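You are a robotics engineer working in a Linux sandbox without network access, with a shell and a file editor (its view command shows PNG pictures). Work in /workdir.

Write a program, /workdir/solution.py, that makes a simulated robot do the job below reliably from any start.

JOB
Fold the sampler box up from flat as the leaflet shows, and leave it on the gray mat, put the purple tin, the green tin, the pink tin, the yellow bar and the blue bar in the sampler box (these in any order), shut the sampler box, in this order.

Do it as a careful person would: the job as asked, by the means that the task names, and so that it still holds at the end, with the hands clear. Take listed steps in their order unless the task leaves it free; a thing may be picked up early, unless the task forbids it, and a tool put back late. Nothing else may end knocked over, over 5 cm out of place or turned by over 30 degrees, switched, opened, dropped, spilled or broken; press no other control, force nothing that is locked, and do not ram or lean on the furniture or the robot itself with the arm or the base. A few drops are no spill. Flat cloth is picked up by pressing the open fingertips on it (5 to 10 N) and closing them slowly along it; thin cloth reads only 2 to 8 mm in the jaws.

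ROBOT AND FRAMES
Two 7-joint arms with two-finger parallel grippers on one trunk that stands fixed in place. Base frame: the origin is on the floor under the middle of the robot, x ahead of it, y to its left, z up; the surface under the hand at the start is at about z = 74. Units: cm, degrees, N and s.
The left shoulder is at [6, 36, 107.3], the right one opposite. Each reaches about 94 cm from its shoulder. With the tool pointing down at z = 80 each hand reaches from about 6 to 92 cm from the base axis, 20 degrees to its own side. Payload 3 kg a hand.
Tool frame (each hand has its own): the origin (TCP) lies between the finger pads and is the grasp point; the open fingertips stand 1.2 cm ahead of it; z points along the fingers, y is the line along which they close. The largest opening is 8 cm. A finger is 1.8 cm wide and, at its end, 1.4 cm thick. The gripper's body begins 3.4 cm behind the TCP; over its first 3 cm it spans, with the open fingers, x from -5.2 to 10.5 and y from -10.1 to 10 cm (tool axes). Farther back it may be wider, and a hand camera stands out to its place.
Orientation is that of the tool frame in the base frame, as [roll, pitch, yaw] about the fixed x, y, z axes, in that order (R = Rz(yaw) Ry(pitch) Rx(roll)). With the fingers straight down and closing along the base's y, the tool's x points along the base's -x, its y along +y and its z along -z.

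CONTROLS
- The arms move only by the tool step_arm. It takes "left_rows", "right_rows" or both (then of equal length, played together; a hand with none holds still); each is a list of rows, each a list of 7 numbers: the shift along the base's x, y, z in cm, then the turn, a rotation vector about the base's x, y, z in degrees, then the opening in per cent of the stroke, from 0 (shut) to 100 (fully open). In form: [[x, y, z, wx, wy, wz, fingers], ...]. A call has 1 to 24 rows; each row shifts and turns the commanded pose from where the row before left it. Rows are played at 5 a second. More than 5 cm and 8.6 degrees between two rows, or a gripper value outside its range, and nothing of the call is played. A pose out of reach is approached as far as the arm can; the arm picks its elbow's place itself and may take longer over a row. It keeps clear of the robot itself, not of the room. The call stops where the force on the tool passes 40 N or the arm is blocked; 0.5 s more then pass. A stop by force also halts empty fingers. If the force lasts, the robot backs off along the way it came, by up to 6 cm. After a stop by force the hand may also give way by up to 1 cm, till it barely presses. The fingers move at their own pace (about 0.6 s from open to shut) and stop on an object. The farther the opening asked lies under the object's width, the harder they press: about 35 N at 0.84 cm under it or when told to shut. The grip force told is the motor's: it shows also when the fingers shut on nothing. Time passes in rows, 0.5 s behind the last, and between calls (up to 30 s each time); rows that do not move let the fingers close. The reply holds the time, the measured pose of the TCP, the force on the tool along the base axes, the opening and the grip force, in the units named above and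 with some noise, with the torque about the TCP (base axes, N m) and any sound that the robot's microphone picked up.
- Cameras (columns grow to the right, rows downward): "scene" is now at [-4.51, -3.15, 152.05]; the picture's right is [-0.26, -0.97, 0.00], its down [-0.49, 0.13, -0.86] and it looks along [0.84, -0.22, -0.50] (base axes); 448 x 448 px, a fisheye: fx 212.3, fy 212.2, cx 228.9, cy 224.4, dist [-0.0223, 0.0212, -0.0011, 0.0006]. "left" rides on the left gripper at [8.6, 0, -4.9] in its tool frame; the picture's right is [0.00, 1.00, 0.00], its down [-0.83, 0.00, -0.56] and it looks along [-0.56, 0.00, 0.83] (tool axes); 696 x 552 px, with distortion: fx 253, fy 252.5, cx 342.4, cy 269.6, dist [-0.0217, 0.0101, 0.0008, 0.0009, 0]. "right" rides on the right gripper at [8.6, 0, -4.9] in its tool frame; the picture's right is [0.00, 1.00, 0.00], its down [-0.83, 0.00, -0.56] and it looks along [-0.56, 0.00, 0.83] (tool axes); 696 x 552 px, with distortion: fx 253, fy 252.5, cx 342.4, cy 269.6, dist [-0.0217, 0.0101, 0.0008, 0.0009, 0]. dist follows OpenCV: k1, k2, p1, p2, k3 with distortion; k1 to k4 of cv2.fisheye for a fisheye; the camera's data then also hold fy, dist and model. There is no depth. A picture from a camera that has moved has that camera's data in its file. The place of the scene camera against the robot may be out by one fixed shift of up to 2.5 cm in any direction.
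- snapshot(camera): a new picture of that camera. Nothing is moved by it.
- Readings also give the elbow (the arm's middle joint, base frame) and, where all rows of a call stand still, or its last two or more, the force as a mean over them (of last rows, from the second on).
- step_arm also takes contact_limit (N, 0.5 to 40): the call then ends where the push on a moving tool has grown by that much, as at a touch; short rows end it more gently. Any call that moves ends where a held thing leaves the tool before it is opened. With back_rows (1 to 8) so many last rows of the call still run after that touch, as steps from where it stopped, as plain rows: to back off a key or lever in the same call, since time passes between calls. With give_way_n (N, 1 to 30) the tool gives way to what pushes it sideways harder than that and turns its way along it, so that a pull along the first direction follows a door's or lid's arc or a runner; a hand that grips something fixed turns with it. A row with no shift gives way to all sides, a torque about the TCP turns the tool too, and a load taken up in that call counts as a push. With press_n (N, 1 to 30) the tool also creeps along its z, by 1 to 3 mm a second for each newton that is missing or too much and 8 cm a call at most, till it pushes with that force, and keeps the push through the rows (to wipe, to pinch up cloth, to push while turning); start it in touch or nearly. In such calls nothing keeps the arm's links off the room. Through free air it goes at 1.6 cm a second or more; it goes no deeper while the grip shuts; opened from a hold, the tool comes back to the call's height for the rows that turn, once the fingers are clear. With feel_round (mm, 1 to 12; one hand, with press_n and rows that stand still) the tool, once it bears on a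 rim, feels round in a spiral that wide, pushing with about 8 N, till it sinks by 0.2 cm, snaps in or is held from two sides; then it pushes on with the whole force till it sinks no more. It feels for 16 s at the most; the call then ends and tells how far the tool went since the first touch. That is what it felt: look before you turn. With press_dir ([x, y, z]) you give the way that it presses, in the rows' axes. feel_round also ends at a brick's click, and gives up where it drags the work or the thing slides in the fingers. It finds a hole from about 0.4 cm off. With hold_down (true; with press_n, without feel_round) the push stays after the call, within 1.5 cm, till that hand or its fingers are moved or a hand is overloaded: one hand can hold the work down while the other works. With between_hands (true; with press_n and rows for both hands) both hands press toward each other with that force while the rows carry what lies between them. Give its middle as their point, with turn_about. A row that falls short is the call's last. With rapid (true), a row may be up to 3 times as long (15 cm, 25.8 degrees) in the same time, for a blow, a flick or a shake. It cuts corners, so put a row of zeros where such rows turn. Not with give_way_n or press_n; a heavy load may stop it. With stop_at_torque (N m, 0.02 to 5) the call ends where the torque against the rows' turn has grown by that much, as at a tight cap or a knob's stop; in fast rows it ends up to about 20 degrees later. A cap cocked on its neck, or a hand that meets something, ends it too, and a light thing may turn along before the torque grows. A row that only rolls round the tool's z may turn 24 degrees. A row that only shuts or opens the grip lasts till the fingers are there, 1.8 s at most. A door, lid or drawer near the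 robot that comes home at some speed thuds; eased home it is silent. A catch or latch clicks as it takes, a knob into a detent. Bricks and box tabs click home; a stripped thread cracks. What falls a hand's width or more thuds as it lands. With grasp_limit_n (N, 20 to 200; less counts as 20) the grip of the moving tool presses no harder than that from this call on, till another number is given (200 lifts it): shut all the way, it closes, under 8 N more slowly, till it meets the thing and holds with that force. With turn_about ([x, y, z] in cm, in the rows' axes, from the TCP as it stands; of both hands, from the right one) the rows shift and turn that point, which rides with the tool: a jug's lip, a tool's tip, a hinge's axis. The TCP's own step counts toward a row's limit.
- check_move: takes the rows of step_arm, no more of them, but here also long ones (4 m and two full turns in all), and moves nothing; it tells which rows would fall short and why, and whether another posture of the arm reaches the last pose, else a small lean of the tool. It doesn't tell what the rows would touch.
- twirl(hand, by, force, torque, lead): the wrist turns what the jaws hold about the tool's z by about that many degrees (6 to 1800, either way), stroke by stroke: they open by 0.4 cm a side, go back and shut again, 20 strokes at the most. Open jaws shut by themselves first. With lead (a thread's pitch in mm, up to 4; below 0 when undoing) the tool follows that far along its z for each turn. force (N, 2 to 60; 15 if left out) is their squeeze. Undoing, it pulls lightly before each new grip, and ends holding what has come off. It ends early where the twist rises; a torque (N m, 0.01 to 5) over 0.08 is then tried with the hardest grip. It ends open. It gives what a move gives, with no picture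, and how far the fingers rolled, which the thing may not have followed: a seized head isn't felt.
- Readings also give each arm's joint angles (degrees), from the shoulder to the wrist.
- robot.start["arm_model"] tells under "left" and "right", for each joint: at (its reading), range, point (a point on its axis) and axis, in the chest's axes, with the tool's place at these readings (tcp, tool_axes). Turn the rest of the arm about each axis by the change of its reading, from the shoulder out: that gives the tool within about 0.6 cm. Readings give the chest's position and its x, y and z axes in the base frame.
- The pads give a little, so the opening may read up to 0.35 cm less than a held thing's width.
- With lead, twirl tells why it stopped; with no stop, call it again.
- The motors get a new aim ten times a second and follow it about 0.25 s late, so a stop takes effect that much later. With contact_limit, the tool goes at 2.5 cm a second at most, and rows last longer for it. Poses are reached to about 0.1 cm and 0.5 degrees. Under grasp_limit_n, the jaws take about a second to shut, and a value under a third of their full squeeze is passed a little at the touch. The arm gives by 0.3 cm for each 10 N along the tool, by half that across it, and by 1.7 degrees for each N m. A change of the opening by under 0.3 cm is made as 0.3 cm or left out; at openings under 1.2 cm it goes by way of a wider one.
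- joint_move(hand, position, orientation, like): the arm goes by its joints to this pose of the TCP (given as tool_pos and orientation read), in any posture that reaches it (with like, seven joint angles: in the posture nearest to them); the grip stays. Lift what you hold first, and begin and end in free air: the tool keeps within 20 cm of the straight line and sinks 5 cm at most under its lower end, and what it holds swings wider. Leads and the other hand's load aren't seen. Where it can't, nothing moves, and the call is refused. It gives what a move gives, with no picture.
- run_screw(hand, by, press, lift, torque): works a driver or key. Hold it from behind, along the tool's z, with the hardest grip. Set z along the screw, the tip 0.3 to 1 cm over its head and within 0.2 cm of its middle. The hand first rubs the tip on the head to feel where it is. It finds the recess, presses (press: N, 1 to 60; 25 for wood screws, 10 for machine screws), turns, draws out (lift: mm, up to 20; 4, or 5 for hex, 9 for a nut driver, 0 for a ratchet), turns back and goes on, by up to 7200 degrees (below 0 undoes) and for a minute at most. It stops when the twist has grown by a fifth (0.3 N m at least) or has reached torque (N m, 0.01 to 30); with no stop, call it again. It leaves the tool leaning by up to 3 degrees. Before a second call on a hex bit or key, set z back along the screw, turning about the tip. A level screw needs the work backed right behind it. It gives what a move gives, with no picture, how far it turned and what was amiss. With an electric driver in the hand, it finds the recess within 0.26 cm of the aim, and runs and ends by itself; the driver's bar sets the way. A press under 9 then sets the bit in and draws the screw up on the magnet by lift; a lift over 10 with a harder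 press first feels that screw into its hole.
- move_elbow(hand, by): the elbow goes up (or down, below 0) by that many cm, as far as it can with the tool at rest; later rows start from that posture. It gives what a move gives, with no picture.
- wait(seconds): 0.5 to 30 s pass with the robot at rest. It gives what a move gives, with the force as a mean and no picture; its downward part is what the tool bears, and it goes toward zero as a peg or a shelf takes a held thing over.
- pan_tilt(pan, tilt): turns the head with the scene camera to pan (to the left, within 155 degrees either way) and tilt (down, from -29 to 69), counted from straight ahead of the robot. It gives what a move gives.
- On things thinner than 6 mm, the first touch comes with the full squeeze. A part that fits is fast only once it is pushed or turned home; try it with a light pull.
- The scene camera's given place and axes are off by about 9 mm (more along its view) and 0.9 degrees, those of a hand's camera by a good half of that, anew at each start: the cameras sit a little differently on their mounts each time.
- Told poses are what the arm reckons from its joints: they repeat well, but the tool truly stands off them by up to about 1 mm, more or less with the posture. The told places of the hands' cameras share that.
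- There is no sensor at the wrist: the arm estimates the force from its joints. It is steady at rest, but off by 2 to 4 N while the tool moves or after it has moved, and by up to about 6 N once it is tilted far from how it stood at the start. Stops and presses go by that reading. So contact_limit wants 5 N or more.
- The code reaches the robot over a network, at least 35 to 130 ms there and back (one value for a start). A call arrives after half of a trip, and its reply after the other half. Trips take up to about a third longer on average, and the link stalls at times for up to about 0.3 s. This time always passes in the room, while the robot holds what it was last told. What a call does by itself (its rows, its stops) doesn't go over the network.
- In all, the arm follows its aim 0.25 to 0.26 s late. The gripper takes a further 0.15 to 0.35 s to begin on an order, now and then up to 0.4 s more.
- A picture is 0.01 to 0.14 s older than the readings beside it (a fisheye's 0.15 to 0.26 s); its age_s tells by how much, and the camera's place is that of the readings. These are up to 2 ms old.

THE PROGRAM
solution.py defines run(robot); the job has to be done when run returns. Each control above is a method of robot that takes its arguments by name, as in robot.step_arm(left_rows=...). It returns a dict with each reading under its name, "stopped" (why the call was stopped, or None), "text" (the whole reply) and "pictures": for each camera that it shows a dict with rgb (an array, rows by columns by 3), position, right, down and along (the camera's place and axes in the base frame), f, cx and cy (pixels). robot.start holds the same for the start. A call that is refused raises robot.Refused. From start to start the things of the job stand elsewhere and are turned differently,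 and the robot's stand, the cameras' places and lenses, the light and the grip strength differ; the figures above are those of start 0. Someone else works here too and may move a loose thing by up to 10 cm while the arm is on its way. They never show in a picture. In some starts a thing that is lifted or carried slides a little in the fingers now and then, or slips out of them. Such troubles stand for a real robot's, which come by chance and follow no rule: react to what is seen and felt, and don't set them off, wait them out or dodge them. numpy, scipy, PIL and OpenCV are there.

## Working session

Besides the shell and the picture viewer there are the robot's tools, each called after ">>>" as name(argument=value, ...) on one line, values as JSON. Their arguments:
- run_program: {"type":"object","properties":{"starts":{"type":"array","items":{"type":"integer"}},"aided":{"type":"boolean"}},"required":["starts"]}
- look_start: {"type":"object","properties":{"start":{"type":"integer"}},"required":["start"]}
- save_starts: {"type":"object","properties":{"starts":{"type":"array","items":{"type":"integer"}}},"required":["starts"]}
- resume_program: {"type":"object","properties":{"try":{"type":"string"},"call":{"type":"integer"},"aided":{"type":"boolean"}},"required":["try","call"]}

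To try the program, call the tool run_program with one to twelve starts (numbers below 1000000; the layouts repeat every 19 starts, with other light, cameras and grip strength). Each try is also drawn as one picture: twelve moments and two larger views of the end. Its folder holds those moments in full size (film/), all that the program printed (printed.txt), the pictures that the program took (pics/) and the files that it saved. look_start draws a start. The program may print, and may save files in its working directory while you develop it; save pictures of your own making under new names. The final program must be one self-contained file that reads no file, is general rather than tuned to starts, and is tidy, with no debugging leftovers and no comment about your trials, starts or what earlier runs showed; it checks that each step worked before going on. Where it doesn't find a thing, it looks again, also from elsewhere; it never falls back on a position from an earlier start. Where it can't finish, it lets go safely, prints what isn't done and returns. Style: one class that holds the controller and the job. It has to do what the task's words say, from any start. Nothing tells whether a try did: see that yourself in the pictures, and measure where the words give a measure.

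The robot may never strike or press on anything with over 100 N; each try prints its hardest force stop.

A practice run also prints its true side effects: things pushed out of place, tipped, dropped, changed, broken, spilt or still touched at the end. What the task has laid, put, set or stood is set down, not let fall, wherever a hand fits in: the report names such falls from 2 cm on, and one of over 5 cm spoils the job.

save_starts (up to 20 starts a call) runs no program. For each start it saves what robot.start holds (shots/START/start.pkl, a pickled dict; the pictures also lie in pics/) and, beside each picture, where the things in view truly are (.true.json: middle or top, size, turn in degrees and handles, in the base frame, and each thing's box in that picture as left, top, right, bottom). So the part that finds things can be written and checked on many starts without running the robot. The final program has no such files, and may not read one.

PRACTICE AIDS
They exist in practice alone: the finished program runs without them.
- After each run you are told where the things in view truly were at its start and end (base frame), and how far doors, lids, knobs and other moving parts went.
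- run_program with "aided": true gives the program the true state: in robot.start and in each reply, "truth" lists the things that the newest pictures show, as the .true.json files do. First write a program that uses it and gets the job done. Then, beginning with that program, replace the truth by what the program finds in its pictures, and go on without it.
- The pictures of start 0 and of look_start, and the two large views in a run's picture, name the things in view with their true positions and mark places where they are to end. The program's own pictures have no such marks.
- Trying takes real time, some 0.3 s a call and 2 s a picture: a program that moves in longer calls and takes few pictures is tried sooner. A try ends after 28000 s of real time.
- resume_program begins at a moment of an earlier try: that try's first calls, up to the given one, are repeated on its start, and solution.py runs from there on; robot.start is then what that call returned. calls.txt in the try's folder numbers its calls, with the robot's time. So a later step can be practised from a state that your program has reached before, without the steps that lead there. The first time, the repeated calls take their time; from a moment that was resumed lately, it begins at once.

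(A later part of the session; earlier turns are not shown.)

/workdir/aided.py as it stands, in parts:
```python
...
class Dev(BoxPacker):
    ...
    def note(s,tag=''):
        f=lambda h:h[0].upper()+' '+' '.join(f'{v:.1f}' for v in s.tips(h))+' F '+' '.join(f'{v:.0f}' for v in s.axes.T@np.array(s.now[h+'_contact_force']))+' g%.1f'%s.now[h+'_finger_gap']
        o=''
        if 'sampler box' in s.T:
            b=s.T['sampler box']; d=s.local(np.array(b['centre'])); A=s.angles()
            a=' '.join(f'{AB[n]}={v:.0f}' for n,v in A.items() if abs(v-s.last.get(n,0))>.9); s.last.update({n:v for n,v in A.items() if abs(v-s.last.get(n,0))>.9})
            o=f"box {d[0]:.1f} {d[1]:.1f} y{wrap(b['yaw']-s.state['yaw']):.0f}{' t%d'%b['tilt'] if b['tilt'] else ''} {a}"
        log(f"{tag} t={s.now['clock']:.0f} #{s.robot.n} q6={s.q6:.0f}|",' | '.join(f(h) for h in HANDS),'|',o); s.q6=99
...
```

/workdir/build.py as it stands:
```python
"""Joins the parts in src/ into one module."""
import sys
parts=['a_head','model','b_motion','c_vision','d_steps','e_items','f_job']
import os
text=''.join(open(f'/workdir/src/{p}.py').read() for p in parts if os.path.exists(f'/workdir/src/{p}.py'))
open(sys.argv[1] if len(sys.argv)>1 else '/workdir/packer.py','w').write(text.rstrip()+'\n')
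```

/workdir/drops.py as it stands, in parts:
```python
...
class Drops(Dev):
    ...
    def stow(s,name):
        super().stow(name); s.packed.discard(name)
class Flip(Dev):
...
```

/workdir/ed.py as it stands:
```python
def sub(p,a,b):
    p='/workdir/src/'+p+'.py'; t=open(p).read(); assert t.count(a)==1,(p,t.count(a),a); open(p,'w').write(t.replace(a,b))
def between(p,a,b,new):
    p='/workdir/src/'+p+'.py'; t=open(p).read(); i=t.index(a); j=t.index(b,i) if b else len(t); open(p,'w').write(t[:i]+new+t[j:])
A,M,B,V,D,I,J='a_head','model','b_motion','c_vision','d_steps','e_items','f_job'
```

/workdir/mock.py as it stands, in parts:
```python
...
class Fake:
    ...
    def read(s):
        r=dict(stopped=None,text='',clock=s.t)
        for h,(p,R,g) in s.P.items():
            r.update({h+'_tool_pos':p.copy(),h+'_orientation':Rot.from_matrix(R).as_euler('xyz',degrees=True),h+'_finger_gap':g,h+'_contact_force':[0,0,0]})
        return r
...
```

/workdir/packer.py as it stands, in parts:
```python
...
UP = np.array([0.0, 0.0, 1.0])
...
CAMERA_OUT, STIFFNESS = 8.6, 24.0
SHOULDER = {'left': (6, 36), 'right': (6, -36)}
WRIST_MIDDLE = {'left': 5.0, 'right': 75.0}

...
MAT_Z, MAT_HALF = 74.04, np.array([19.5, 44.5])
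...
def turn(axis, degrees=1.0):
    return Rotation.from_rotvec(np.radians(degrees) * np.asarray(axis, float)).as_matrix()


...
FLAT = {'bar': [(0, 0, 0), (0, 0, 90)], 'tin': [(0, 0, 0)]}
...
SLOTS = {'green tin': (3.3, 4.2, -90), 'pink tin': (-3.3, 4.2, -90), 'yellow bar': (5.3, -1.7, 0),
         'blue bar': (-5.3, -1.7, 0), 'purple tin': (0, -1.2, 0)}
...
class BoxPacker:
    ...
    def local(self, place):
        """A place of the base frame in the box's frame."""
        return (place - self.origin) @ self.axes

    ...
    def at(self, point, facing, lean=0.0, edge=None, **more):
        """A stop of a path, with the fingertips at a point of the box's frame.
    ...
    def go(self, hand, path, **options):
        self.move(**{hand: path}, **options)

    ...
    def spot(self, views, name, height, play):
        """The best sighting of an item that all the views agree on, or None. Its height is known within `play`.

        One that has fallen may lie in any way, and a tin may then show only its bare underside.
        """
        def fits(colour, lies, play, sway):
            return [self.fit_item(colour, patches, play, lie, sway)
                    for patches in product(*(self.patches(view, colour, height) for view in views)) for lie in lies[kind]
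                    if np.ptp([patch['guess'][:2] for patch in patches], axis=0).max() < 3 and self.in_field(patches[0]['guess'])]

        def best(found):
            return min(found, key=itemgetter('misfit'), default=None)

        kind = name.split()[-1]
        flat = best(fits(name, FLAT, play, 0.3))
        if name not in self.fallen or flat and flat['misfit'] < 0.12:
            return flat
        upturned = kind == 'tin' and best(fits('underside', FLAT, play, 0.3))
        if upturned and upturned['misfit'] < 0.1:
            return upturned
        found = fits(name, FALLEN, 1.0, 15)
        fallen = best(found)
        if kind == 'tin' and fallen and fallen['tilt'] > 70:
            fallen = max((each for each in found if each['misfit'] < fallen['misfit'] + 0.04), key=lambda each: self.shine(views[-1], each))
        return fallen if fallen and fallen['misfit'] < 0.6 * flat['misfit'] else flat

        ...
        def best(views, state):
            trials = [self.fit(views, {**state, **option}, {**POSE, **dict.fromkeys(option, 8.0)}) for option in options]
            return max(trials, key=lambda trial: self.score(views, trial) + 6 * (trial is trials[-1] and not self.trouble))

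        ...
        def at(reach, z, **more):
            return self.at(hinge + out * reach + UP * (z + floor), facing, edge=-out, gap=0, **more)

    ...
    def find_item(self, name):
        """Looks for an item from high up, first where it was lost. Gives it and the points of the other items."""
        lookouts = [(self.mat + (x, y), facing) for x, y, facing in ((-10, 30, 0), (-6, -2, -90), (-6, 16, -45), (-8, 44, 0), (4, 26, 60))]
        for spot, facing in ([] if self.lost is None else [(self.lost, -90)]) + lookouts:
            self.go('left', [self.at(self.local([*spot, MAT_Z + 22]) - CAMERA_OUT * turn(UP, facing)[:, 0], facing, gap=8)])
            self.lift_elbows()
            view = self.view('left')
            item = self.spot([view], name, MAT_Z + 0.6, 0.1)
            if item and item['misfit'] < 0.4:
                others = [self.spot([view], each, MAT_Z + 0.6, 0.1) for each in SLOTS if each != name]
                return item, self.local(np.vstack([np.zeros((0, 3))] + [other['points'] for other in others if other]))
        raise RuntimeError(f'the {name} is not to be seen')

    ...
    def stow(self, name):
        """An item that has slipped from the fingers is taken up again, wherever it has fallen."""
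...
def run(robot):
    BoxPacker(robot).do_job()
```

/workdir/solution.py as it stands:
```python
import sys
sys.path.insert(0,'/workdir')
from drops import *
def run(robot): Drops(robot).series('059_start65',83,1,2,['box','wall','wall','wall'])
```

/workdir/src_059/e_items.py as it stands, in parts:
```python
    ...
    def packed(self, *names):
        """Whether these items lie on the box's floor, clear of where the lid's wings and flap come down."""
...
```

```bash
cd /workdir && python3 - <<'E'
from ed import *
sub(V,"""        upturned = kind == 'tin' and best(fits('underside', FLAT, play, 0.3))
""","""        taken = [SLOTS[other][:2] for other in self.packed - {name}]
        upturned = kind == 'tin' and best(each for each in fits('underside', FLAT, play, 0.3)
                                          if all(np.linalg.norm(self.local(each['place'])[:2] - slot) > 2 for slot in taken))
""")
sub(I,"""            self.go('left', [self.at(self.local([*spot, MAT_Z + 22]) - CAMERA_OUT * turn(UP, facing)[:, 0], facing, gap=8)])
""","""            arm = spot - CAMERA_OUT * (self.axes @ turn(UP, facing))[:2, 0] - SHOULDER['left']
            place = SHOULDER['left'] + arm * min(REACH / np.linalg.norm(arm), 1)
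            self.go('left', [self.at(self.local([*place, MAT_Z + 22]), facing, gap=8)])
""")
sub(A,"SHOULDER = {'left': (6, 36), 'right': (6, -36)}\n","SHOULDER, REACH = {'left': (6, 36), 'right': (6, -36)}, 76.0\n")
t=open('drops.py').read()
t=t.replace("super().stow(name); s.packed.discard(name)","s.packed.discard(name); super().stow(name)")
open('drops.py','w').write(t)
E
python3 build.py; cat > final.py <<'E'
"""Builds solution.py without the practice-only note lines."""
import subprocess,re
subprocess.run(['python3','/workdir/build.py'],check=True)
t=''.join(l for l in open('/workdir/packer.py') if not l.strip().startswith('self.note('))
assert 'note(' not in t
open('/workdir/solution.py','w').write(t); compile(t,'solution.py','exec'); print(len(t.splitlines()),'lines')
E
python3 final.py; python3 -m pyflakes solution.py 2>/dev/null
```

```text
1201 lines
```

>>> run_program(starts=[100,101,102,103,104,105,106,107,108,109], aided=false)

```text
start 100: the program ran to its end; ended at 671 s after 398 calls; force stops 0; side effects: none; picture: runs/068_start100/film.png
truly, at the start (base frame, cm): sampler box middle [56.4, -6.2, 74.2], turned -155.0 degrees; gray mat top [62.1, -11.0, 74.0], turned -90.0 degrees; purple tin middle [63.0, 32.2, 75.9], turned 75.0 degrees; sampler box inside top [56.4, -6.4, 74.3], turned -155.0 degrees; green tin middle [71.7, 29.9, 75.9], turned 75.0 degrees; pink tin middle [80.4, 27.5, 75.9], turned 75.0 degrees; yellow bar middle [64.9, 23.8, 75.9], turned 75.0 degrees; blue bar middle [74.6, 21.2, 75.9], turned 75.0 degrees; sampler box right side middle [45.7, -11.2, 74.2], turned to 0.0 degrees (shut 90.0, open 0.0); sampler box right back ear middle [50.1, -20.4, 74.2], turned to 0.0 degrees (shut 90.0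, open 0.0); sampler box back wall middle [60.7, -15.5, 74.2], turned to -0.0 degrees (shut 90.0, open 0.0); sampler box right front ear middle [41.4, -2.0, 74.2], turned to -0.0 degrees (shut 90.0, open 0.0); sampler box front wall middle [52.0, 3.0, 74.2], turned to -0.0 degrees (shut 90.0, open 0.0); sampler box wall top middle [50.8, 5.6, 74.2], turned to -0.0 degrees (shut 90.0, open 0.0); sampler box right lid wing middle [55.3, -29.2, 74.2], turned to 0.0 degrees (shut 90.0, open 0.0); sampler box left side middle [67.0, -1.2, 74.2], turned to -0.0 degrees (shut 90.0, open 0.0)
truly, at the end (base frame, cm): sampler box wall top middle [57.7, -4.9, 79.4], turned to 88.5 degrees (shut 90.0, open 0.0); sampler box front wall middle [57.7, -4.7, 76.8], turned to 89.5 degrees (shut 90.0, open 0.0); sampler box lid flap middle [57.7, -5.6, 77.2], turned to 88.0 degrees (shut 90.0, open 0.0); sampler box inner wall middle [57.7, -5.3, 76.8], turned to 90.7 degrees (shut 90.0, open 0.0); sampler box lid middle [58.1, -12.8, 79.4], turned to 91.9 degrees (shut 90.0, open 0.0); sampler box left side middle [67.2, -11.8, 76.8], turned to 89.2 degrees (shut 90.0, open 0.0); sampler box right side middle [48.9, -12.7, 76.8], turned to 89.2 degrees (shut 90.0, open 0.0); sampler box back wall middle [58.5, -19.9, 76.8], turned to 88.0 degrees (shut 90.0, open 0.0); guest towel middle [79.6, -60.2, 75.9], its own corners [[74.0, -49.3, 74.3], [72.4, -63.2, 75.9], [68.6, -71.2, 74.7], [81.5, -50.6, 79.0]], 33% lying open; cream prep board middle [70.8, 26.3, 74.5], turned 75.0 degrees; box leaflet middle [90.1, -11.0, 87.3], turned -90.0 degrees
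truly, parts that move: sampler box right side turns from 90 (shut) to 0 (open) degrees: 0 at the start, -0.1 to 141.6 on the way, 89.2 at the end; sampler box right back ear turns from 90 (shut) to 0 (open) degrees: 0 at the start, -11.6 to 172 on the way, 92.9 at the end; sampler box back wall turns from 90 (shut) to 0 (open) degrees: -0 at the start, -0.8 to 90.6 on the way, 88 at the end; sampler box right front ear turns from 90 (shut) to 0 (open) degrees: -0 at the start, -11.7 to 172 on the way, 89.6 at the end; sampler box front wall turns from 90 (shut) to 0 (open) degrees: -0 at the start, -0 to 90.5 on the way, 89.5 at the end; sampler box wall top turns from 90 (shut) to 0 (open) degrees: -0 at the start, -0.1 to 98.4 on the way, 88.5 at the end; sampler box right lid wing turns from 90 (shut) to 0 (open) degrees: 0 at the start, 0 to 171 on the way, 96.2 at the end; sampler box left side turns from 90 (shut) to 0 (open) degrees: -0 at the start, -0 to 141.3 on the way, 89.2 at the end
fold the near side: the box is not as it was
The box is folded, packed and shut.

start 101: the program ran to its end; ended at 738 s after 442 calls; force stops 0; side effects: none; picture: runs/068_start101/film.png
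truly, at the start (base frame, cm): sampler box middle [60.6, -7.9, 74.2], turned 153.0 degrees; gray mat top [62.1, -6.0, 74.0], turned -90.0 degrees; purple tin middle [67.1, 24.2, 75.9], turned 172.0 degrees; sampler box inside top [60.5, -8.0, 74.3], turned 153.0 degrees; green tin middle [68.3, 33.2, 75.9], turned 172.0 degrees; pink tin middle [69.6, 42.1, 75.9], turned 172.0 degrees; yellow bar middle [75.2, 27.2, 75.9], turned 172.0 degrees; blue bar middle [76.5, 37.1, 75.9], turned 172.0 degrees; sampler box back wall middle [56.0, -17.0, 74.2], turned to -0.0 degrees (shut 90.0, open 0.0); sampler box left back ear middle [66.5, -22.2, 74.2], turned to 0.0 degrees (shut 90.0, open 0.0); sampler box right back ear middle [45.5, -11.7, 74.2], turned to 0.0 degrees (shut 90.0, open 0.0); sampler box lid middle [51.6, -25.7, 74.2], turned to 0.0 degrees (shut 90.0, open 0.0); sampler box left side middle [71.1, -13.1, 74.2], turned to -0.0 degrees (shut 90.0, open 0.0); sampler box right side middle [50.0, -2.6, 74.2], turned to 0.0 degrees (shut 90.0, open 0.0); sampler box front wall middle [65.1, 1.3, 74.2], turned to -0.0 degrees (shut 90.0, open 0.0); sampler box left lid wing middle [61.1, -30.8, 74.2], turned to 0.0 degrees (shut 90.0, open 0.0)
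truly, at the end (base frame, cm): sampler box middle [58.0, -8.1, 74.2], turned -179.0 degrees; sampler box wall top middle [57.8, -0.8, 79.4], turned to 88.5 degrees (shut 90.0, open 0.0); sampler box lid flap middle [57.9, -1.5, 77.4], turned to 88.4 degrees (shut 90.0, open 0.0); sampler box front wall middle [57.8, -0.5, 76.8], turned to 89.5 degrees (shut 90.0, open 0.0); sampler box lid middle [58.0, -8.7, 79.5], turned to 91.3 degrees (shut 90.0, open 0.0); sampler box right side middle [48.8, -8.3, 76.8], turned to 89.2 degrees (shut 90.0, open 0.0); sampler box left side middle [67.1, -7.9, 76.8], turned to 89.2 degrees (shut 90.0, open 0.0); sampler box back wall middle [58.1, -15.7, 76.8], turned to 87.9 degrees (shut 90.0, open 0.0); guest towel middle [79.6, -55.3, 75.9], its own corners [[74.0, -44.4, 74.3], [72.4, -58.2, 75.9], [68.6, -66.2, 74.7], [81.4, -45.6, 79.0]], 33% lying open; cream prep board middle [72.0, 32.6, 74.5], turned 172.0 degrees; box leaflet middle [90.1, -6.0, 87.3], turned -90.0 degrees
truly, parts that move: sampler box back wall turns from 90 (shut) to 0 (open) degrees: -0 at the start, -0.1 to 90.6 on the way, 87.9 at the end; sampler box left back ear turns from 90 (shut) to 0 (open) degrees: 0 at the start, -11.4 to 172 on the way, 92 at the end; sampler box right back ear turns from 90 (shut) to 0 (open) degrees: 0 at the start, -12.6 to 172 on the way, 91.9 at the end; sampler box lid turns from 90 (shut) to 0 (open) degrees: 0 at the start, -0.3 to 91.3 on the way, 91.3 at the end; sampler box left side turns from 90 (shut) to 0 (open) degrees: -0 at the start, -0 to 141.5 on the way, 89.2 at the end; sampler box right side turns from 90 (shut) to 0 (open) degrees: 0 at the start, 0 to 142.1 on the way, 89.2 at the end; sampler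 box front wall turns from 90 (shut) to 0 (open) degrees: -0 at the start, -0 to 90.5 on the way, 89.5 at the end; sampler box left lid wing turns from 90 (shut) to 0 (open) degrees: 0 at the start, 0 to 171 on the way, 95.8 at the end
The box is folded, packed and shut.

start 102: the program ran to its end; ended at 735 s after 437 calls; force stops 1, the hardest at 40 N; side effects: none; picture: runs/068_start102/film.png
truly, at the start (base frame, cm): sampler box middle [57.2, -8.2, 74.2], turned -160.0 degrees; gray mat top [62.1, -11.0, 74.0], turned -90.0 degrees; purple tin middle [64.5, 22.4, 75.9], turned -104.0 degrees; sampler box inside top [57.3, -8.3, 74.3], turned -160.0 degrees; green tin middle [55.8, 24.6, 75.9], turned -104.0 degrees; pink tin middle [47.1, 26.8, 75.9], turned -104.0 degrees; yellow bar middle [62.5, 30.8, 75.9], turned -104.0 degrees; blue bar middle [52.8, 33.2, 75.9], turned -104.0 degrees; sampler box right side middle [46.1, -12.1, 74.2], turned to 0.0 degrees (shut 90.0, open 0.0); sampler box right front ear middle [42.7, -2.5, 74.2], turned to -0.0 degrees (shut 90.0, open 0.0); sampler box front wall middle [53.8, 1.4, 74.2], turned to -0.0 degrees (shut 90.0, open 0.0); cream prep board middle [56.7, 28.2, 74.5], turned -104.0 degrees; sampler box wall top middle [52.8, 4.2, 74.2], turned to -0.0 degrees (shut 90.0, open 0.0); sampler box right back ear middle [49.5, -21.7, 74.2], turned to 0.0 degrees (shut 90.0, open 0.0); sampler box inner wall middle [51.9, 6.9, 74.2], turned to -0.0 degrees (shut 90.0, open 0.0); sampler box back wall middle [60.6, -17.8, 74.2], turned to -0.0 degrees (shut 90.0, open 0.0)
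truly, at the end (base frame, cm): sampler box wall top middle [58.0, -6.8, 79.4], turned to 87.2 degrees (shut 90.0, open 0.0); sampler box front wall middle [58.0, -6.5, 76.8], turned to 89.5 degrees (shut 90.0, open 0.0); sampler box lid flap middle [58.0, -7.5, 77.2], turned to 87.6 degrees (shut 90.0, open 0.0); sampler box inner wall middle [58.0, -7.1, 76.8], turned to 92.0 degrees (shut 90.0, open 0.0); sampler box lid middle [58.0, -14.7, 79.4], turned to 92.2 degrees (shut 90.0, open 0.0); sampler box right side middle [48.9, -14.1, 76.8], turned to 89.3 degrees (shut 90.0, open 0.0); sampler box left side middle [67.2, -14.1, 76.8], turned to 89.3 degrees (shut 90.0, open 0.0); sampler box back wall middle [58.0, -21.8, 76.8], turned to 87.7 degrees (shut 90.0, open 0.0); guest towel middle [79.6, -60.2, 75.9], its own corners [[74.0, -49.3, 74.3], [72.4, -63.2, 75.9], [68.6, -71.2, 74.7], [81.5, -50.6, 79.0]], 33% lying open; cream prep board middle [56.7, 28.2, 74.5], turned -104.0 degrees; box leaflet middle [90.1, -11.0, 87.3], turned -90.0 degrees
truly, parts that move: sampler box right side turns from 90 (shut) to 0 (open) degrees: 0 at the start, -0.1 to 142 on the way, 89.3 at the end; sampler box right front ear turns from 90 (shut) to 0 (open) degrees: -0 at the start, -12.5 to 172 on the way, 89.6 at the end; sampler box front wall turns from 90 (shut) to 0 (open) degrees: -0 at the start, -0 to 90.6 on the way, 89.5 at the end; sampler box wall top turns from 90 (shut) to 0 (open) degrees: -0 at the start, -0.1 to 98.8 on the way, 87.2 at the end; sampler box right back ear turns from 90 (shut) to 0 (open) degrees: 0 at the start, -12.4 to 172 on the way, 90 at the end; sampler box inner wall turns from 90 (shut) to 0 (open) degrees: -0 at the start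, -0 to 109.1 on the way, 92 at the end; sampler box back wall turns from 90 (shut) to 0 (open) degrees: -0 at the start, -0.3 to 90.6 on the way, 87.7 at the end; sampler box right lid wing turns from 90 (shut) to 0 (open) degrees: 0 at the start, 0 to 168.2 on the way, 94.6 at the end
fold the front: stopped in row 3 (left hand): the force on the tool passed its limit at 40 N (the readings are from after the stop); the commanded pose is now the measured one
fold the front: stopped in row 6 (left hand): the force on the tool changed by as much as was asked; the commanded pose now lies on the row's line, as far along as the tool got
fold the front: stopped in row 7 (left hand): the force on the tool changed by as much as was asked; the commanded pose now lies on the row's line, as far along as the tool got
The box is folded, packed and shut.

start 103: the program ran to its end; ended at 686 s after 414 calls; force stops 0; side effects: none; picture: runs/068_start103/film.png
truly, at the start (base frame, cm): sampler box middle [58.5, -7.8, 74.2], turned 173.0 degrees; gray mat top [57.1, -6.0, 74.0], turned -90.0 degrees; purple tin middle [58.8, 23.8, 75.9], turned -125.0 degrees; sampler box inside top [58.5, -7.9, 74.3], turned 173.0 degrees; green tin middle [51.4, 28.9, 75.9], turned -125.0 degrees; pink tin middle [44.1, 34.1, 75.9], turned -125.0 degrees; yellow bar middle [59.9, 32.3, 75.9], turned -125.0 degrees; blue bar middle [51.7, 38.0, 75.9], turned -125.0 degrees; sampler box back wall middle [57.3, -17.9, 74.2], turned to -0.0 degrees (shut 90.0, open 0.0); sampler box left side middle [70.2, -9.1, 74.2], turned to -0.0 degrees (shut 90.0, open 0.0); sampler box left back ear middle [69.0, -19.2, 74.2], turned to 0.0 degrees (shut 90.0, open 0.0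); box leaflet middle [85.1, -6.0, 87.3], turned -90.0 degrees; cream prep board middle [53.6, 32.0, 74.5], turned -125.0 degrees; sampler box front wall middle [59.6, 2.3, 74.2], turned to -0.0 degrees (shut 90.0, open 0.0); sampler box lid middle [56.2, -27.6, 74.2], turned to 0.0 degrees (shut 90.0, open 0.0); sampler box right side middle [46.8, -6.5, 74.2], turned to -0.0 degrees (shut 90.0, open 0.0)
truly, at the end (base frame, cm): sampler box middle [58.3, -8.7, 74.2], turned -180.0 degrees; sampler box wall top middle [58.3, -1.4, 79.4], turned to 88.4 degrees (shut 90.0, open 0.0); sampler box lid flap middle [58.3, -2.1, 77.3], turned to 87.9 degrees (shut 90.0, open 0.0); sampler box front wall middle [58.3, -1.1, 76.8], turned to 89.5 degrees (shut 90.0, open 0.0); sampler box lid middle [58.3, -9.3, 79.5], turned to 91.8 degrees (shut 90.0, open 0.0); sampler box left lid wing middle [66.9, -8.9, 77.4], turned to 95.2 degrees (shut 90.0, open 0.0); sampler box right side middle [49.2, -8.7, 76.8], turned to 89.2 degrees (shut 90.0, open 0.0); sampler box left side middle [67.5, -8.6, 76.8], turned to 89.2 degrees (shut 90.0, open 0.0); guest towel middle [74.6, -55.3, 75.9], its own corners [[69.0, -44.4, 74.3], [67.4, -58.2, 75.9], [63.6, -66.2, 74.7], [76.4, -45.6, 79.0]], 33% lying open; sampler box back wall middle [58.4, -16.3, 76.8], turned to 87.7 degrees (shut 90.0, open 0.0); box leaflet middle [85.1, -6.0, 87.3], turned -90.0 degrees; cream prep board middle [53.6, 32.0, 74.5], turned -125.0 degrees
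truly, parts that move: sampler box back wall turns from 90 (shut) to 0 (open) degrees: -0 at the start, -0.2 to 90.6 on the way, 87.7 at the end; sampler box left side turns from 90 (shut) to 0 (open) degrees: -0 at the start, -0 to 140.1 on the way, 89.2 at the end; sampler box left back ear turns from 90 (shut) to 0 (open) degrees: 0 at the start, -8.7 to 172 on the way, 90.3 at the end; sampler box front wall turns from 90 (shut) to 0 (open) degrees: -0 at the start, -0 to 90.6 on the way, 89.5 at the end; sampler box lid turns from 90 (shut) to 0 (open) degrees: 0 at the start, -0.3 to 91.8 on the way, 91.8 at the end; sampler box right side turns from 90 (shut) to 0 (open) degrees: -0 at the start, -0 to 141.4 on the way, 89.2 at the end; sampler box lid flap turns from 90 (shut) to 0 (open) degrees: 0 at the start, 0 to 123.3 on the way, 87.9 at the end; sampler box right lid wing turns from 90 (shut) to 0 (open) degrees: 0 at the start, 0 to 166.9 on the way, 93.9 at the end
The box is folded, packed and shut.

start 104: the program ran to its end; ended at 654 s after 383 calls; force stops 0; side effects: none; picture: runs/068_start104/film.png
truly, at the start (base frame, cm): sampler box middle [55.9, -10.7, 74.2], turned -165.0 degrees; gray mat top [62.1, -11.0, 74.0], turned -90.0 degrees; purple tin middle [68.4, 33.4, 75.9], turned -27.0 degrees; sampler box inside top [56.0, -10.8, 74.3], turned -165.0 degrees; green tin middle [64.2, 25.4, 75.9], turned -27.0 degrees; pink tin middle [60.1, 17.4, 75.9], turned -27.0 degrees; yellow bar middle [59.8, 33.3, 75.9], turned -27.0 degrees; blue bar middle [55.2, 24.4, 75.9], turned -27.0 degrees; cream prep board middle [61.0, 27.1, 74.5], turned -27.0 degrees; sampler box right back ear middle [47.1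, -23.4, 74.2], turned to 0.0 degrees (shut 90.0, open 0.0); sampler box back wall middle [58.5, -20.5, 74.2], turned to -0.0 degrees (shut 90.0, open 0.0); sampler box right side middle [44.5, -13.6, 74.2], turned to 0.0 degrees (shut 90.0, open 0.0); sampler box right lid wing middle [50.6, -33.0, 74.2], turned to 0.0 degrees (shut 90.0, open 0.0); sampler box lid middle [60.9, -30.0, 74.2], turned to 0.0 degrees (shut 90.0, open 0.0); sampler box right front ear middle [42.0, -3.7, 74.2], turned to -0.0 degrees (shut 90.0, open 0.0); sampler box front wall middle [53.4, -0.8, 74.2], turned to -0.0 degrees (shut 90.0, open 0.0)
truly, at the end (base frame, cm): sampler box wall top middle [57.7, -6.4, 79.4], turned to 87.9 degrees (shut 90.0, open 0.0); sampler box front wall middle [57.7, -6.1, 76.8], turned to 89.5 degrees (shut 90.0, open 0.0); sampler box lid flap middle [57.7, -7.1, 77.2], turned to 88.2 degrees (shut 90.0, open 0.0); sampler box inner wall middle [57.7, -6.7, 76.8], turned to 91.3 degrees (shut 90.0, open 0.0); sampler box lid middle [57.7, -14.3, 79.4], turned to 91.7 degrees (shut 90.0, open 0.0); sampler box right side middle [48.5, -13.7, 76.8], turned to 89.2 degrees (shut 90.0, open 0.0); sampler box left side middle [66.9, -13.7, 76.8], turned to 89.2 degrees (shut 90.0, open 0.0); sampler box back wall middle [57.7, -21.3, 76.8], turned to 88.1 degrees (shut 90.0, open 0.0); guest towel middle [79.6, -60.3, 75.9], its own corners [[74.0, -49.4, 74.3], [72.4, -63.2, 75.9], [68.6, -71.2, 74.7], [81.4, -50.6, 79.0]], 33% lying open; cream prep board middle [61.0, 27.1, 74.5], turned -27.0 degrees; box leaflet middle [90.1, -11.0, 87.3], turned -90.0 degrees
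truly, parts that move: sampler box right back ear turns from 90 (shut) to 0 (open) degrees: 0 at the start, -12.4 to 172 on the way, 94 at the end; sampler box back wall turns from 90 (shut) to 0 (open) degrees: -0 at the start, -0.1 to 90.6 on the way, 88.1 at the end; sampler box right side turns from 90 (shut) to 0 (open) degrees: 0 at the start, 0 to 142 on the way, 89.2 at the end; sampler box right lid wing turns from 90 (shut) to 0 (open) degrees: 0 at the start, 0 to 166.5 on the way, 93.7 at the end; sampler box lid turns from 90 (shut) to 0 (open) degrees: 0 at the start, -0.5 to 91.7 on the way, 91.7 at the end; sampler box right front ear turns from 90 (shut) to 0 (open) degrees: -0 at the start, -12.5 to 172 on the way, 89.6 at the end; sampler box front wall turns from 90 (shut) to 0 (open) degrees: -0 at the start, -0 to 90.9 on the way, 89.5 at the end; sampler box lid flap turns from 90 (shut) to 0 (open) degrees: 0 at the start, 0 to 124.6 on the way, 88.2 at the end
The box is folded, packed and shut.

start 105: the program ran to its end; ended at 13 s after 7 calls; force stops 0; side effects: none; picture: runs/068_start105/film.png
truly, at the start (base frame, cm): sampler box middle [58.9, -17.3, 74.2], turned -155.0 degrees; gray mat top [62.1, -11.0, 74.0], turned -90.0 degrees; purple tin middle [63.0, 24.7, 75.9], turned 111.0 degrees; sampler box inside top [58.9, -17.4, 74.3], turned -155.0 degrees; green tin middle [71.4, 28.0, 75.9], turned 111.0 degrees; pink tin middle [79.8, 31.2, 75.9], turned 111.0 degrees; yellow bar middle [69.5, 19.1, 75.9], turned 111.0 degrees; blue bar middle [78.8, 22.7, 75.9], turned 111.0 degrees; sampler box left side middle [69.5, -12.3, 74.2], turned to -0.0 degrees (shut 90.0, open 0.0); sampler box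 back wall middle [63.2, -26.5, 74.2], turned to -0.0 degrees (shut 90.0, open 0.0); sampler box left back ear middle [73.8, -21.5, 74.2], turned to 0.0 degrees (shut 90.0, open 0.0); sampler box front wall middle [54.5, -8.1, 74.2], turned to -0.0 degrees (shut 90.0, open 0.0); sampler box left front ear middle [65.1, -3.1, 74.2], turned to -0.0 degrees (shut 90.0, open 0.0); sampler box right side middle [48.2, -22.3, 74.2], turned to -0.0 degrees (shut 90.0, open 0.0); sampler box wall top middle [53.3, -5.4, 74.2], turned to -0.0 degrees (shut 90.0, open 0.0); box leaflet middle [90.1, -11.0, 87.3], turned -90.0 degrees
truly, at the end (base frame, cm): sampler box middle [58.9, -17.3, 74.2], turned -155.0 degrees; gray mat top [62.1, -11.0, 74.0], turned -90.0 degrees; purple tin middle [63.0, 24.7, 75.9], turned 111.0 degrees; sampler box inside top [58.9, -17.4, 74.3], turned -155.0 degrees; green tin middle [71.4, 28.0, 75.9], turned 111.0 degrees; pink tin middle [79.8, 31.2, 75.9], turned 111.0 degrees; yellow bar middle [69.5, 19.1, 75.9], turned 111.0 degrees; blue bar middle [78.8, 22.7, 75.9], turned 111.0 degrees; sampler box lid flap middle [71.3, -43.8, 74.2], turned to 0.0 degrees (shut 90.0, open 0.0); sampler box front wall middle [54.5, -8.1, 74.2], turned to -0.0 degrees (shut 90.0, open 0.0); sampler box lid middle [67.4, -35.4, 74.2], turned to 0.0 degrees (shut 90.0, open 0.0); sampler box wall top middle [53.3, -5.4, 74.2], turned to -0.0 degrees (shut 90.0, open 0.0); sampler box right lid wing middle [57.8, -40.2, 74.2], turned to 0.0 degrees (shut 90.0, open 0.0); sampler box inner wall middle [52.1, -2.8, 74.2], turned to -0.0 degrees (shut 90.0, open 0.0); sampler box right front ear middle [43.9, -13.1, 74.2], turned to -0.0 degrees (shut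 90.0, open 0.0); sampler box left front ear middle [65.1, -3.1, 74.2], turned to -0.0 degrees (shut 90.0, open 0.0)
truly, parts that move: sampler box left side turns from 90 (shut) to 0 (open) degrees: -0 at the start, -0 to -0 on the way, -0 at the end; sampler box back wall turns from 90 (shut) to 0 (open) degrees: -0 at the start, -0 to -0 on the way, -0 at the end; sampler box left back ear turns from 90 (shut) to 0 (open) degrees: 0 at the start, 0 to 0 on the way, 0 at the end; sampler box front wall turns from 90 (shut) to 0 (open) degrees: -0 at the start, -0 to -0 on the way, -0 at the end; sampler box left front ear turns from 90 (shut) to 0 (open) degrees: -0 at the start, -0 to -0 on the way, -0 at the end; sampler box right side turns from 90 (shut) to 0 (open) degrees: -0 at the start, -0 to -0 on the way, -0 at the end; sampler box wall top turns from 90 (shut) to 0 (open) degrees: -0 at the start, -0 to -0 on the way, -0 at the end; sampler box right lid wing turns from 90 (shut) to 0 (open) degrees: 0 at the start, 0 to 0 on the way, 0 at the end
Not done: "find the blank" and the steps after it (a pose is out of reach).

start 106: the program ran to its end; ended at 636 s after 395 calls; force stops 0; side effects: none; picture: runs/068_start106/film.png
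truly, at the start (base frame, cm): sampler box middle [50.0, -8.2, 74.2], turned 169.0 degrees; gray mat top [52.1, -11.0, 74.0], turned -90.0 degrees; purple tin middle [48.4, 17.7, 75.9], turned -141.0 degrees; sampler box inside top [50.0, -8.3, 74.3], turned 169.0 degrees; green tin middle [42.8, 24.8, 75.9], turned -141.0 degrees; pink tin middle [37.2, 31.8, 75.9], turned -141.0 degrees; yellow bar middle [51.8, 25.6, 75.9], turned -141.0 degrees; blue bar middle [45.6, 33.4, 75.9], turned -141.0 degrees; box leaflet middle [80.1, -11.0, 87.3], turned -90.0 degrees; sampler box left side middle [61.5, -10.5, 74.2], turned to -0.0 degrees (shut 90.0, open 0.0); sampler box left back ear middle [59.5, -20.4, 74.2], turned to 0.0 degrees (shut 90.0, open 0.0); sampler box left front ear middle [63.5, -0.5, 74.2], turned to -0.0 degrees (shut 90.0, open 0.0); sampler box back wall middle [48.0, -18.2, 74.2], turned to -0.0 degrees (shut 90.0, open 0.0); sampler box left lid wing middle [56.6, -30.2, 74.2], turned to 0.0 degrees (shut 90.0, open 0.0); sampler box front wall middle [52.0, 1.8, 74.2], turned to -0.0 degrees (shut 90.0, open 0.0); sampler box wall top middle [52.6, 4.7, 74.2], turned to -0.0 degrees (shut 90.0, open 0.0)
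truly, at the end (base frame, cm): sampler box wall top middle [54.4, -5.6, 79.4], turned to 88.3 degrees (shut 90.0, open 0.0); sampler box lid flap middle [54.4, -6.3, 77.3], turned to 88.5 degrees (shut 90.0, open 0.0); sampler box front wall middle [54.4, -5.3, 76.8], turned to 89.5 degrees (shut 90.0, open 0.0); sampler box lid middle [54.6, -13.5, 79.5], turned to 91.3 degrees (shut 90.0, open 0.0); sampler box right side middle [45.4, -13.1, 76.8], turned to 89.2 degrees (shut 90.0, open 0.0); sampler box left side middle [63.8, -12.6, 76.8], turned to 89.2 degrees (shut 90.0, open 0.0); guest towel middle [69.6, -60.3, 75.9], its own corners [[64.0, -49.4, 74.3], [62.4, -63.2, 75.9], [58.6, -71.2, 74.7], [71.4, -50.6, 79.0]], 33% lying open; sampler box back wall middle [54.8, -20.5, 76.8], turned to 88.1 degrees (shut 90.0, open 0.0); box leaflet middle [80.1, -11.0, 87.3], turned -90.0 degrees; cream prep board middle [45.7, 27.1, 74.5], turned -141.0 degrees
truly, parts that move: sampler box left side turns from 90 (shut) to 0 (open) degrees: -0 at the start, -0 to 143.8 on the way, 89.2 at the end; sampler box left back ear turns from 90 (shut) to 0 (open) degrees: 0 at the start, -17.2 to 172 on the way, 90.6 at the end; sampler box left front ear turns from 90 (shut) to 0 (open) degrees: -0 at the start, -17.3 to 172 on the way, 89.6 at the end; sampler box back wall turns from 90 (shut) to 0 (open) degrees: -0 at the start, -0.3 to 90.6 on the way, 88.1 at the end; sampler box left lid wing turns from 90 (shut) to 0 (open) degrees: 0 at the start, 0 to 170.9 on the way, 95.9 at the end; sampler box front wall turns from 90 (shut) to 0 (open) degrees: -0 at the start, -0 to 90.5 on the way, 89.5 at the end; sampler box wall top turns from 90 (shut) to 0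 (open) degrees: -0 at the start, -0.1 to 97.5 on the way, 88.3 at the end; sampler box lid flap turns from 90 (shut) to 0 (open) degrees: 0 at the start, 0 to 124.9 on the way, 88.5 at the end
The box is folded, packed and shut.

start 107: the program ran to its end; ended at 657 s after 395 calls; force stops 0; side effects: none; picture: runs/068_start107/film.png
truly, at the start (base frame, cm): sampler box middle [63.9, -7.5, 74.2], turned 154.0 degrees; gray mat top [67.1, -1.0, 74.0], turned -90.0 degrees; purple tin middle [62.6, 33.2, 75.9], turned 136.0 degrees; sampler box inside top [63.8, -7.6, 74.3], turned 154.0 degrees; green tin middle [68.8, 39.7, 75.9], turned 136.0 degrees; pink tin middle [75.1, 46.2, 75.9], turned 136.0 degrees; yellow bar middle [70.9, 30.8, 75.9], turned 136.0 degrees; blue bar middle [77.8, 38.0, 75.9], turned 136.0 degrees; sampler box right side middle [53.3, -2.3, 74.2], turned to 0.0 degrees (shut 90.0, open 0.0); sampler box right front ear middle [57.8, 6.8, 74.2], turned to -0.0 degrees (shut 90.0, open 0.0); sampler box front wall middle [68.3, 1.7, 74.2], turned to -0.0 degrees (shut 90.0, open 0.0); sampler box wall top middle [69.6, 4.3, 74.2], turned to -0.0 degrees (shut 90.0, open 0.0); sampler box right back ear middle [48.9, -11.5, 74.2], turned to 0.0 degrees (shut 90.0, open 0.0); sampler box back wall middle [59.4, -16.7, 74.2], turned to -0.0 degrees (shut 90.0, open 0.0); sampler box inner wall middle [70.9, 6.8, 74.2], turned to -0.0 degrees (shut 90.0, open 0.0); sampler box left side middle [74.4, -12.7, 74.2], turned to -0.0 degrees (shut 90.0, open 0.0)
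truly, at the end (base frame, cm): sampler box wall top middle [61.2, 3.6, 79.4], turned to 88.1 degrees (shut 90.0, open 0.0); sampler box front wall middle [61.2, 3.9, 76.8], turned to 89.5 degrees (shut 90.0, open 0.0); sampler box lid flap middle [61.2, 2.9, 77.2], turned to 87.6 degrees (shut 90.0, open 0.0); sampler box inner wall middle [61.2, 3.3, 76.8], turned to 91.1 degrees (shut 90.0, open 0.0); sampler box lid middle [60.7, -4.3, 79.4], turned to 92.2 degrees (shut 90.0, open 0.0); sampler box right side middle [51.6, -3.0, 76.8], turned to 89.3 degrees (shut 90.0, open 0.0); sampler box left side middle [69.8, -4.3, 76.8], turned to 89.3 degrees (shut 90.0, open 0.0); sampler box back wall middle [60.2, -11.3, 76.8], turned to 87.7 degrees (shut 90.0, open 0.0); cream prep board middle [71.5, 37.1, 74.5], turned 136.0 degrees; guest towel middle [84.6, -50.3, 75.9], its own corners [[79.0, -39.4, 74.3], [77.4, -53.2, 75.9], [73.6, -61.2, 74.7], [86.4, -40.6, 79.0]], 33% lying open; box leaflet middle [95.1, -1.0, 87.3], turned -90.0 degrees
truly, parts that move: sampler box right side turns from 90 (shut) to 0 (open) degrees: 0 at the start, 0 to 142.4 on the way, 89.3 at the end; sampler box right front ear turns from 90 (shut) to 0 (open) degrees: -0 at the start, -13.4 to 172 on the way, 89.6 at the end; sampler box front wall turns from 90 (shut) to 0 (open) degrees: -0 at the start, -0 to 90.5 on the way, 89.5 at the end; sampler box wall top turns from 90 (shut) to 0 (open) degrees: -0 at the start, -0.1 to 97.9 on the way, 88.1 at the end; sampler box right back ear turns from 90 (shut) to 0 (open) degrees: 0 at the start, -13.4 to 172 on the way, 89.5 at the end; sampler box back wall turns from 90 (shut) to 0 (open) degrees: -0 at the start, -0.2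 to 90.6 on the way, 87.7 at the end; sampler box inner wall turns from 90 (shut) to 0 (open) degrees: -0 at the start, -0 to 106.9 on the way, 91.1 at the end; sampler box left side turns from 90 (shut) to 0 (open) degrees: -0 at the start, -0 to 141.2 on the way, 89.3 at the end
The box is folded, packed and shut.

start 108: the program ran to its end; ended at 722 s after 437 calls; force stops 0; side effects: none; picture: runs/068_start108/film.png
truly, at the start (base frame, cm): sampler box middle [48.4, -10.4, 74.2], turned 170.0 degrees; gray mat top [52.1, -11.0, 74.0], turned -90.0 degrees; purple tin middle [56.9, 32.3, 75.9], turned 70.0 degrees; sampler box inside top [48.4, -10.6, 74.3], turned 170.0 degrees; green tin middle [65.3, 29.2, 75.9], turned 70.0 degrees; pink tin middle [73.8, 26.2, 75.9], turned 70.0 degrees; yellow bar middle [58.1, 23.8, 75.9], turned 70.0 degrees; blue bar middle [67.5, 20.4, 75.9], turned 70.0 degrees; box leaflet middle [80.1, -11.0, 87.3], turned -90.0 degrees; sampler box left side middle [60.0, -12.6, 74.2], turned to -0.0 degrees (shut 90.0, open 0.0); sampler box left back ear middle [58.2, -22.5, 74.2], turned to 0.0 degrees (shut 90.0, open 0.0); sampler box left front ear middle [61.8, -2.5, 74.2], turned to -0.0 degrees (shut 90.0, open 0.0); sampler box back wall middle [46.6, -20.5, 74.2], turned to -0.0 degrees (shut 90.0, open 0.0); sampler box front wall middle [50.3, -0.4, 74.2], turned to -0.0 degrees (shut 90.0, open 0.0); sampler box wall top middle [50.8, 2.5, 74.2], turned to -0.0 degrees (shut 90.0, open 0.0); cream prep board middle [64.1, 25.7, 74.5], turned 70.0 degrees
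truly, at the end (base frame, cm): sampler box wall top middle [54.0, -5.9, 79.4], turned to 88.5 degrees (shut 90.0, open 0.0); sampler box lid flap middle [54.0, -6.6, 77.4], turned to 88.2 degrees (shut 90.0, open 0.0); sampler box front wall middle [54.0, -5.6, 76.8], turned to 89.5 degrees (shut 90.0, open 0.0); sampler box lid middle [54.7, -13.8, 79.5], turned to 91.5 degrees (shut 90.0, open 0.0); sampler box left side middle [63.7, -12.4, 76.8], turned to 89.2 degrees (shut 90.0, open 0.0); sampler box right side middle [45.5, -13.9, 76.8], turned to 89.2 degrees (shut 90.0, open 0.0); guest towel middle [69.6, -60.2, 75.9], its own corners [[64.0, -49.3, 74.3], [62.4, -63.2, 75.9], [58.6, -71.2, 74.7], [71.5, -50.6, 79.0]], 33% lying open; sampler box back wall middle [55.3, -20.8, 76.8], turned to 87.7 degrees (shut 90.0, open 0.0); box leaflet middle [80.1, -11.0, 87.3], turned -90.0 degrees; cream prep board middle [64.1, 25.7, 74.5], turned 70.0 degrees
truly, parts that move: sampler box left side turns from 90 (shut) to 0 (open) degrees: -0 at the start, -0 to 141 on the way, 89.2 at the end; sampler box left back ear turns from 90 (shut) to 0 (open) degrees: 0 at the start, -10.3 to 172 on the way, 90 at the end; sampler box left front ear turns from 90 (shut) to 0 (open) degrees: -0 at the start, -10.4 to 172 on the way, 89.6 at the end; sampler box back wall turns from 90 (shut) to 0 (open) degrees: -0 at the start, -0.1 to 90.6 on the way, 87.7 at the end; sampler box front wall turns from 90 (shut) to 0 (open) degrees: -0 at the start, -0 to 90.6 on the way, 89.5 at the end; sampler box wall top turns from 90 (shut) to 0 (open) degrees: -0 at the start, -0.1 to 96.2 on the way, 88.5 at the end; sampler box left lid wing turns from 90 (shut) to 0 (open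) degrees: 0 at the start, 0 to 169.7 on the way, 95.3 at the end; sampler box lid flap turns from 90 (shut) to 0 (open) degrees: 0 at the start, 0 to 129.6 on the way, 88.2 at the end
fold the near wing: stopped in row 15 (right hand): the force on the tool changed by as much as was asked; the commanded pose now lies on the row's line, as far along as the tool got
pack the pink tin: the fingers missed the pink tin
pack the pink tin: stopped in row 10 (left hand): the held thing left the tool; the commanded pose is now the measured one
The box is folded, packed and shut.

start 109: the program ran to its end; ended at 674 s after 400 calls; force stops 0; side effects: none; picture: runs/068_start109/film.png
truly, at the start (base frame, cm): sampler box middle [56.4, -2.6, 74.2], turned -165.0 degrees; gray mat top [57.1, -6.0, 74.0], turned -90.0 degrees; purple tin middle [54.9, 36.3, 75.9], turned 79.0 degrees; sampler box inside top [56.4, -2.8, 74.3], turned -165.0 degrees; green tin middle [63.7, 34.6, 75.9], turned 79.0 degrees; pink tin middle [72.6, 33.0, 75.9], turned 79.0 degrees; yellow bar middle [57.4, 28.1, 75.9], turned 79.0 degrees; blue bar middle [67.2, 26.3, 75.9], turned 79.0 degrees; cream prep board middle [63.0, 31.0, 74.5], turned 79.0 degrees; sampler box right side middle [45.0, -5.6, 74.2], turned to -0.0 degrees (shut 90.0, open 0.0); sampler box right front ear middle [42.4, 4.3, 74.2], turned to -0.0 degrees (shut 90.0, open 0.0); sampler box right back ear middle [47.5, -15.4, 74.2], turned to 0.0 degrees (shut 90.0, open 0.0); sampler box inner wall middle [52.4, 12.9, 74.2], turned to -0.0 degrees (shut 90.0, open 0.0); sampler box front wall middle [53.8, 7.3, 74.2], turned to -0.0 degrees (shut 90.0, open 0.0); sampler box wall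 top middle [53.1, 10.1, 74.2], turned to -0.0 degrees (shut 90.0, open 0.0); sampler box back wall middle [58.9, -12.5, 74.2], turned to -0.0 degrees (shut 90.0, open 0.0)
truly, at the end (base frame, cm): sampler box wall top middle [57.4, -1.5, 79.4], turned to 88.6 degrees (shut 90.0, open 0.0); sampler box lid flap middle [57.4, -2.2, 77.3], turned to 88.2 degrees (shut 90.0, open 0.0); sampler box front wall middle [57.4, -1.2, 76.8], turned to 89.5 degrees (shut 90.0, open 0.0); sampler box lid middle [57.5, -9.4, 79.5], turned to 91.5 degrees (shut 90.0, open 0.0); sampler box right side middle [48.3, -8.9, 76.8], turned to 89.2 degrees (shut 90.0, open 0.0); sampler box left side middle [66.6, -8.7, 76.8], turned to 89.2 degrees (shut 90.0, open 0.0); sampler box back wall middle [57.6, -16.4, 76.8], turned to 87.9 degrees (shut 90.0, open 0.0); guest towel middle [74.6, -55.3, 75.9], its own corners [[69.0, -44.4, 74.3], [67.4, -58.2, 75.9], [63.6, -66.2, 74.7], [76.4, -45.6, 79.0]], 33% lying open; box leaflet middle [85.1, -6.0, 87.3], turned -90.0 degrees; cream prep board middle [63.0, 31.0, 74.5], turned 79.0 degrees
truly, parts that move: sampler box right side turns from 90 (shut) to 0 (open) degrees: -0 at the start, -0 to 141.1 on the way, 89.2 at the end; sampler box right front ear turns from 90 (shut) to 0 (open) degrees: -0 at the start, -10.7 to 172 on the way, 89.6 at the end; sampler box right back ear turns from 90 (shut) to 0 (open) degrees: 0 at the start, -10.7 to 172 on the way, 92 at the end; sampler box inner wall turns from 90 (shut) to 0 (open) degrees: -0 at the start, -0 to 107.3 on the way, 90.6 at the end; sampler box front wall turns from 90 (shut) to 0 (open) degrees: -0 at the start, -0 to 90.5 on the way, 89.5 at the end; sampler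 box wall top turns from 90 (shut) to 0 (open) degrees: -0 at the start, -0.1 to 97.9 on the way, 88.6 at the end; sampler box back wall turns from 90 (shut) to 0 (open) degrees: -0 at the start, -0.1 to 90.6 on the way, 87.9 at the end; sampler box lid flap turns from 90 (shut) to 0 (open) degrees: 0 at the start, 0 to 122.6 on the way, 88.2 at the end
pack the blue bar: stopped in row 6 (left hand): the held thing left the tool; the commanded pose is now the measured one
The box is folded, packed and shut.
```

```bash
cd /workdir; cut -c1-260 runs/068_start105/calls.txt; ls runs/068_start102 runs/068_start102/pics | head -20; head -c 1500 runs/068_start102/calls.txt
```

```text
1 3.0 s step_arm
2 3.1 s snapshot
3 3.2 s snapshot
4 9.2 s step_arm
5 10.4 s step_arm
6 12.4 s step_arm
7 13.2 s step_arm
runs/068_start102:
calls.txt
film
film.png
pics
printed.txt
solution.py

runs/068_start102/pics:
000_left.json
000_left.png
000_right.json
000_right.png
000_scene.json
000_scene.png
002_left.json
002_left.png
003_right.json
003_right.png
007_left.json
1 3.0 s step_arm
2 3.1 s snapshot
3 3.2 s snapshot
4 9.3 s step_arm
5 11.0 s step_arm
6 11.1 s snapshot
7 11.3 s snapshot
8 15.1 s step_arm
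9 15.2 s snapshot
10 15.3 s snapshot
11 18.3 s step_arm
12 18.4 s snapshot
13 18.5 s snapshot
14 22.2 s step_arm
15 22.3 s snapshot
16 22.4 s snapshot
17 24.7 s step_arm
18 27.9 s step_arm
19 28.0 s snapshot
20 28.2 s snapshot
21 30.5 s step_arm
22 30.6 s snapshot
23 30.8 s snapshot
24 32.7 s step_arm
25 32.8 s snapshot
26 33.0 s snapshot
27 34.7 s step_arm
28 34.8 s snapshot
29 35.0 s snapshot
30 36.5 s step_arm
31 38.9 s step_arm
32 39.0 s snapshot
33 39.1 s snapshot
34 41.6 s step_arm
35 43.3 s step_arm
36 44.1 s step_arm
37 45.3 s step_arm
38 46.1 s step_arm
39 46.2 s snapshot
40 48.1 s step_arm
41 49.7 s step_arm
42 51.0 s step_arm
43 55.2 s step_arm
44 59.4 s step_arm
45 62.0 s step_arm
46 66.6 s wait
47 68.8 s step_arm
48 70.3 s step_arm
49 73.3 s step_arm
50 73.4 s snapshot
51 73.5 s snapshot
52 77.0 s step_arm
53 77.1 s snapshot
54 77.4 s snapshot
55 79.4 s step_arm
56 80.8 s step_arm
57 81.8 s step_arm
58 82.6 s step_arm
59 83.4 s step_arm
60 83.5 s snapshot
61 85.4 s step_arm
62 87.0 s step_arm
63 88.2 s step_arm
64 92.4 s step_arm
65 96.5 s step_arm
66 99.2 s step_arm
67 103.8 s wait
68 106.0 s step_arm
69 107.4 s step_arm
70 110.5 s step_arm
71 110.8 s snapshot
72 110.9 s snapshot
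73 113.3 s joint_move
74 114.7 s step_arm
75 114.8 s snapshot
76 114.9 s snapshot
77 116.5 s step_arm
78 119.7 s step_arm
79 119.8 s snapshot
80 12
```

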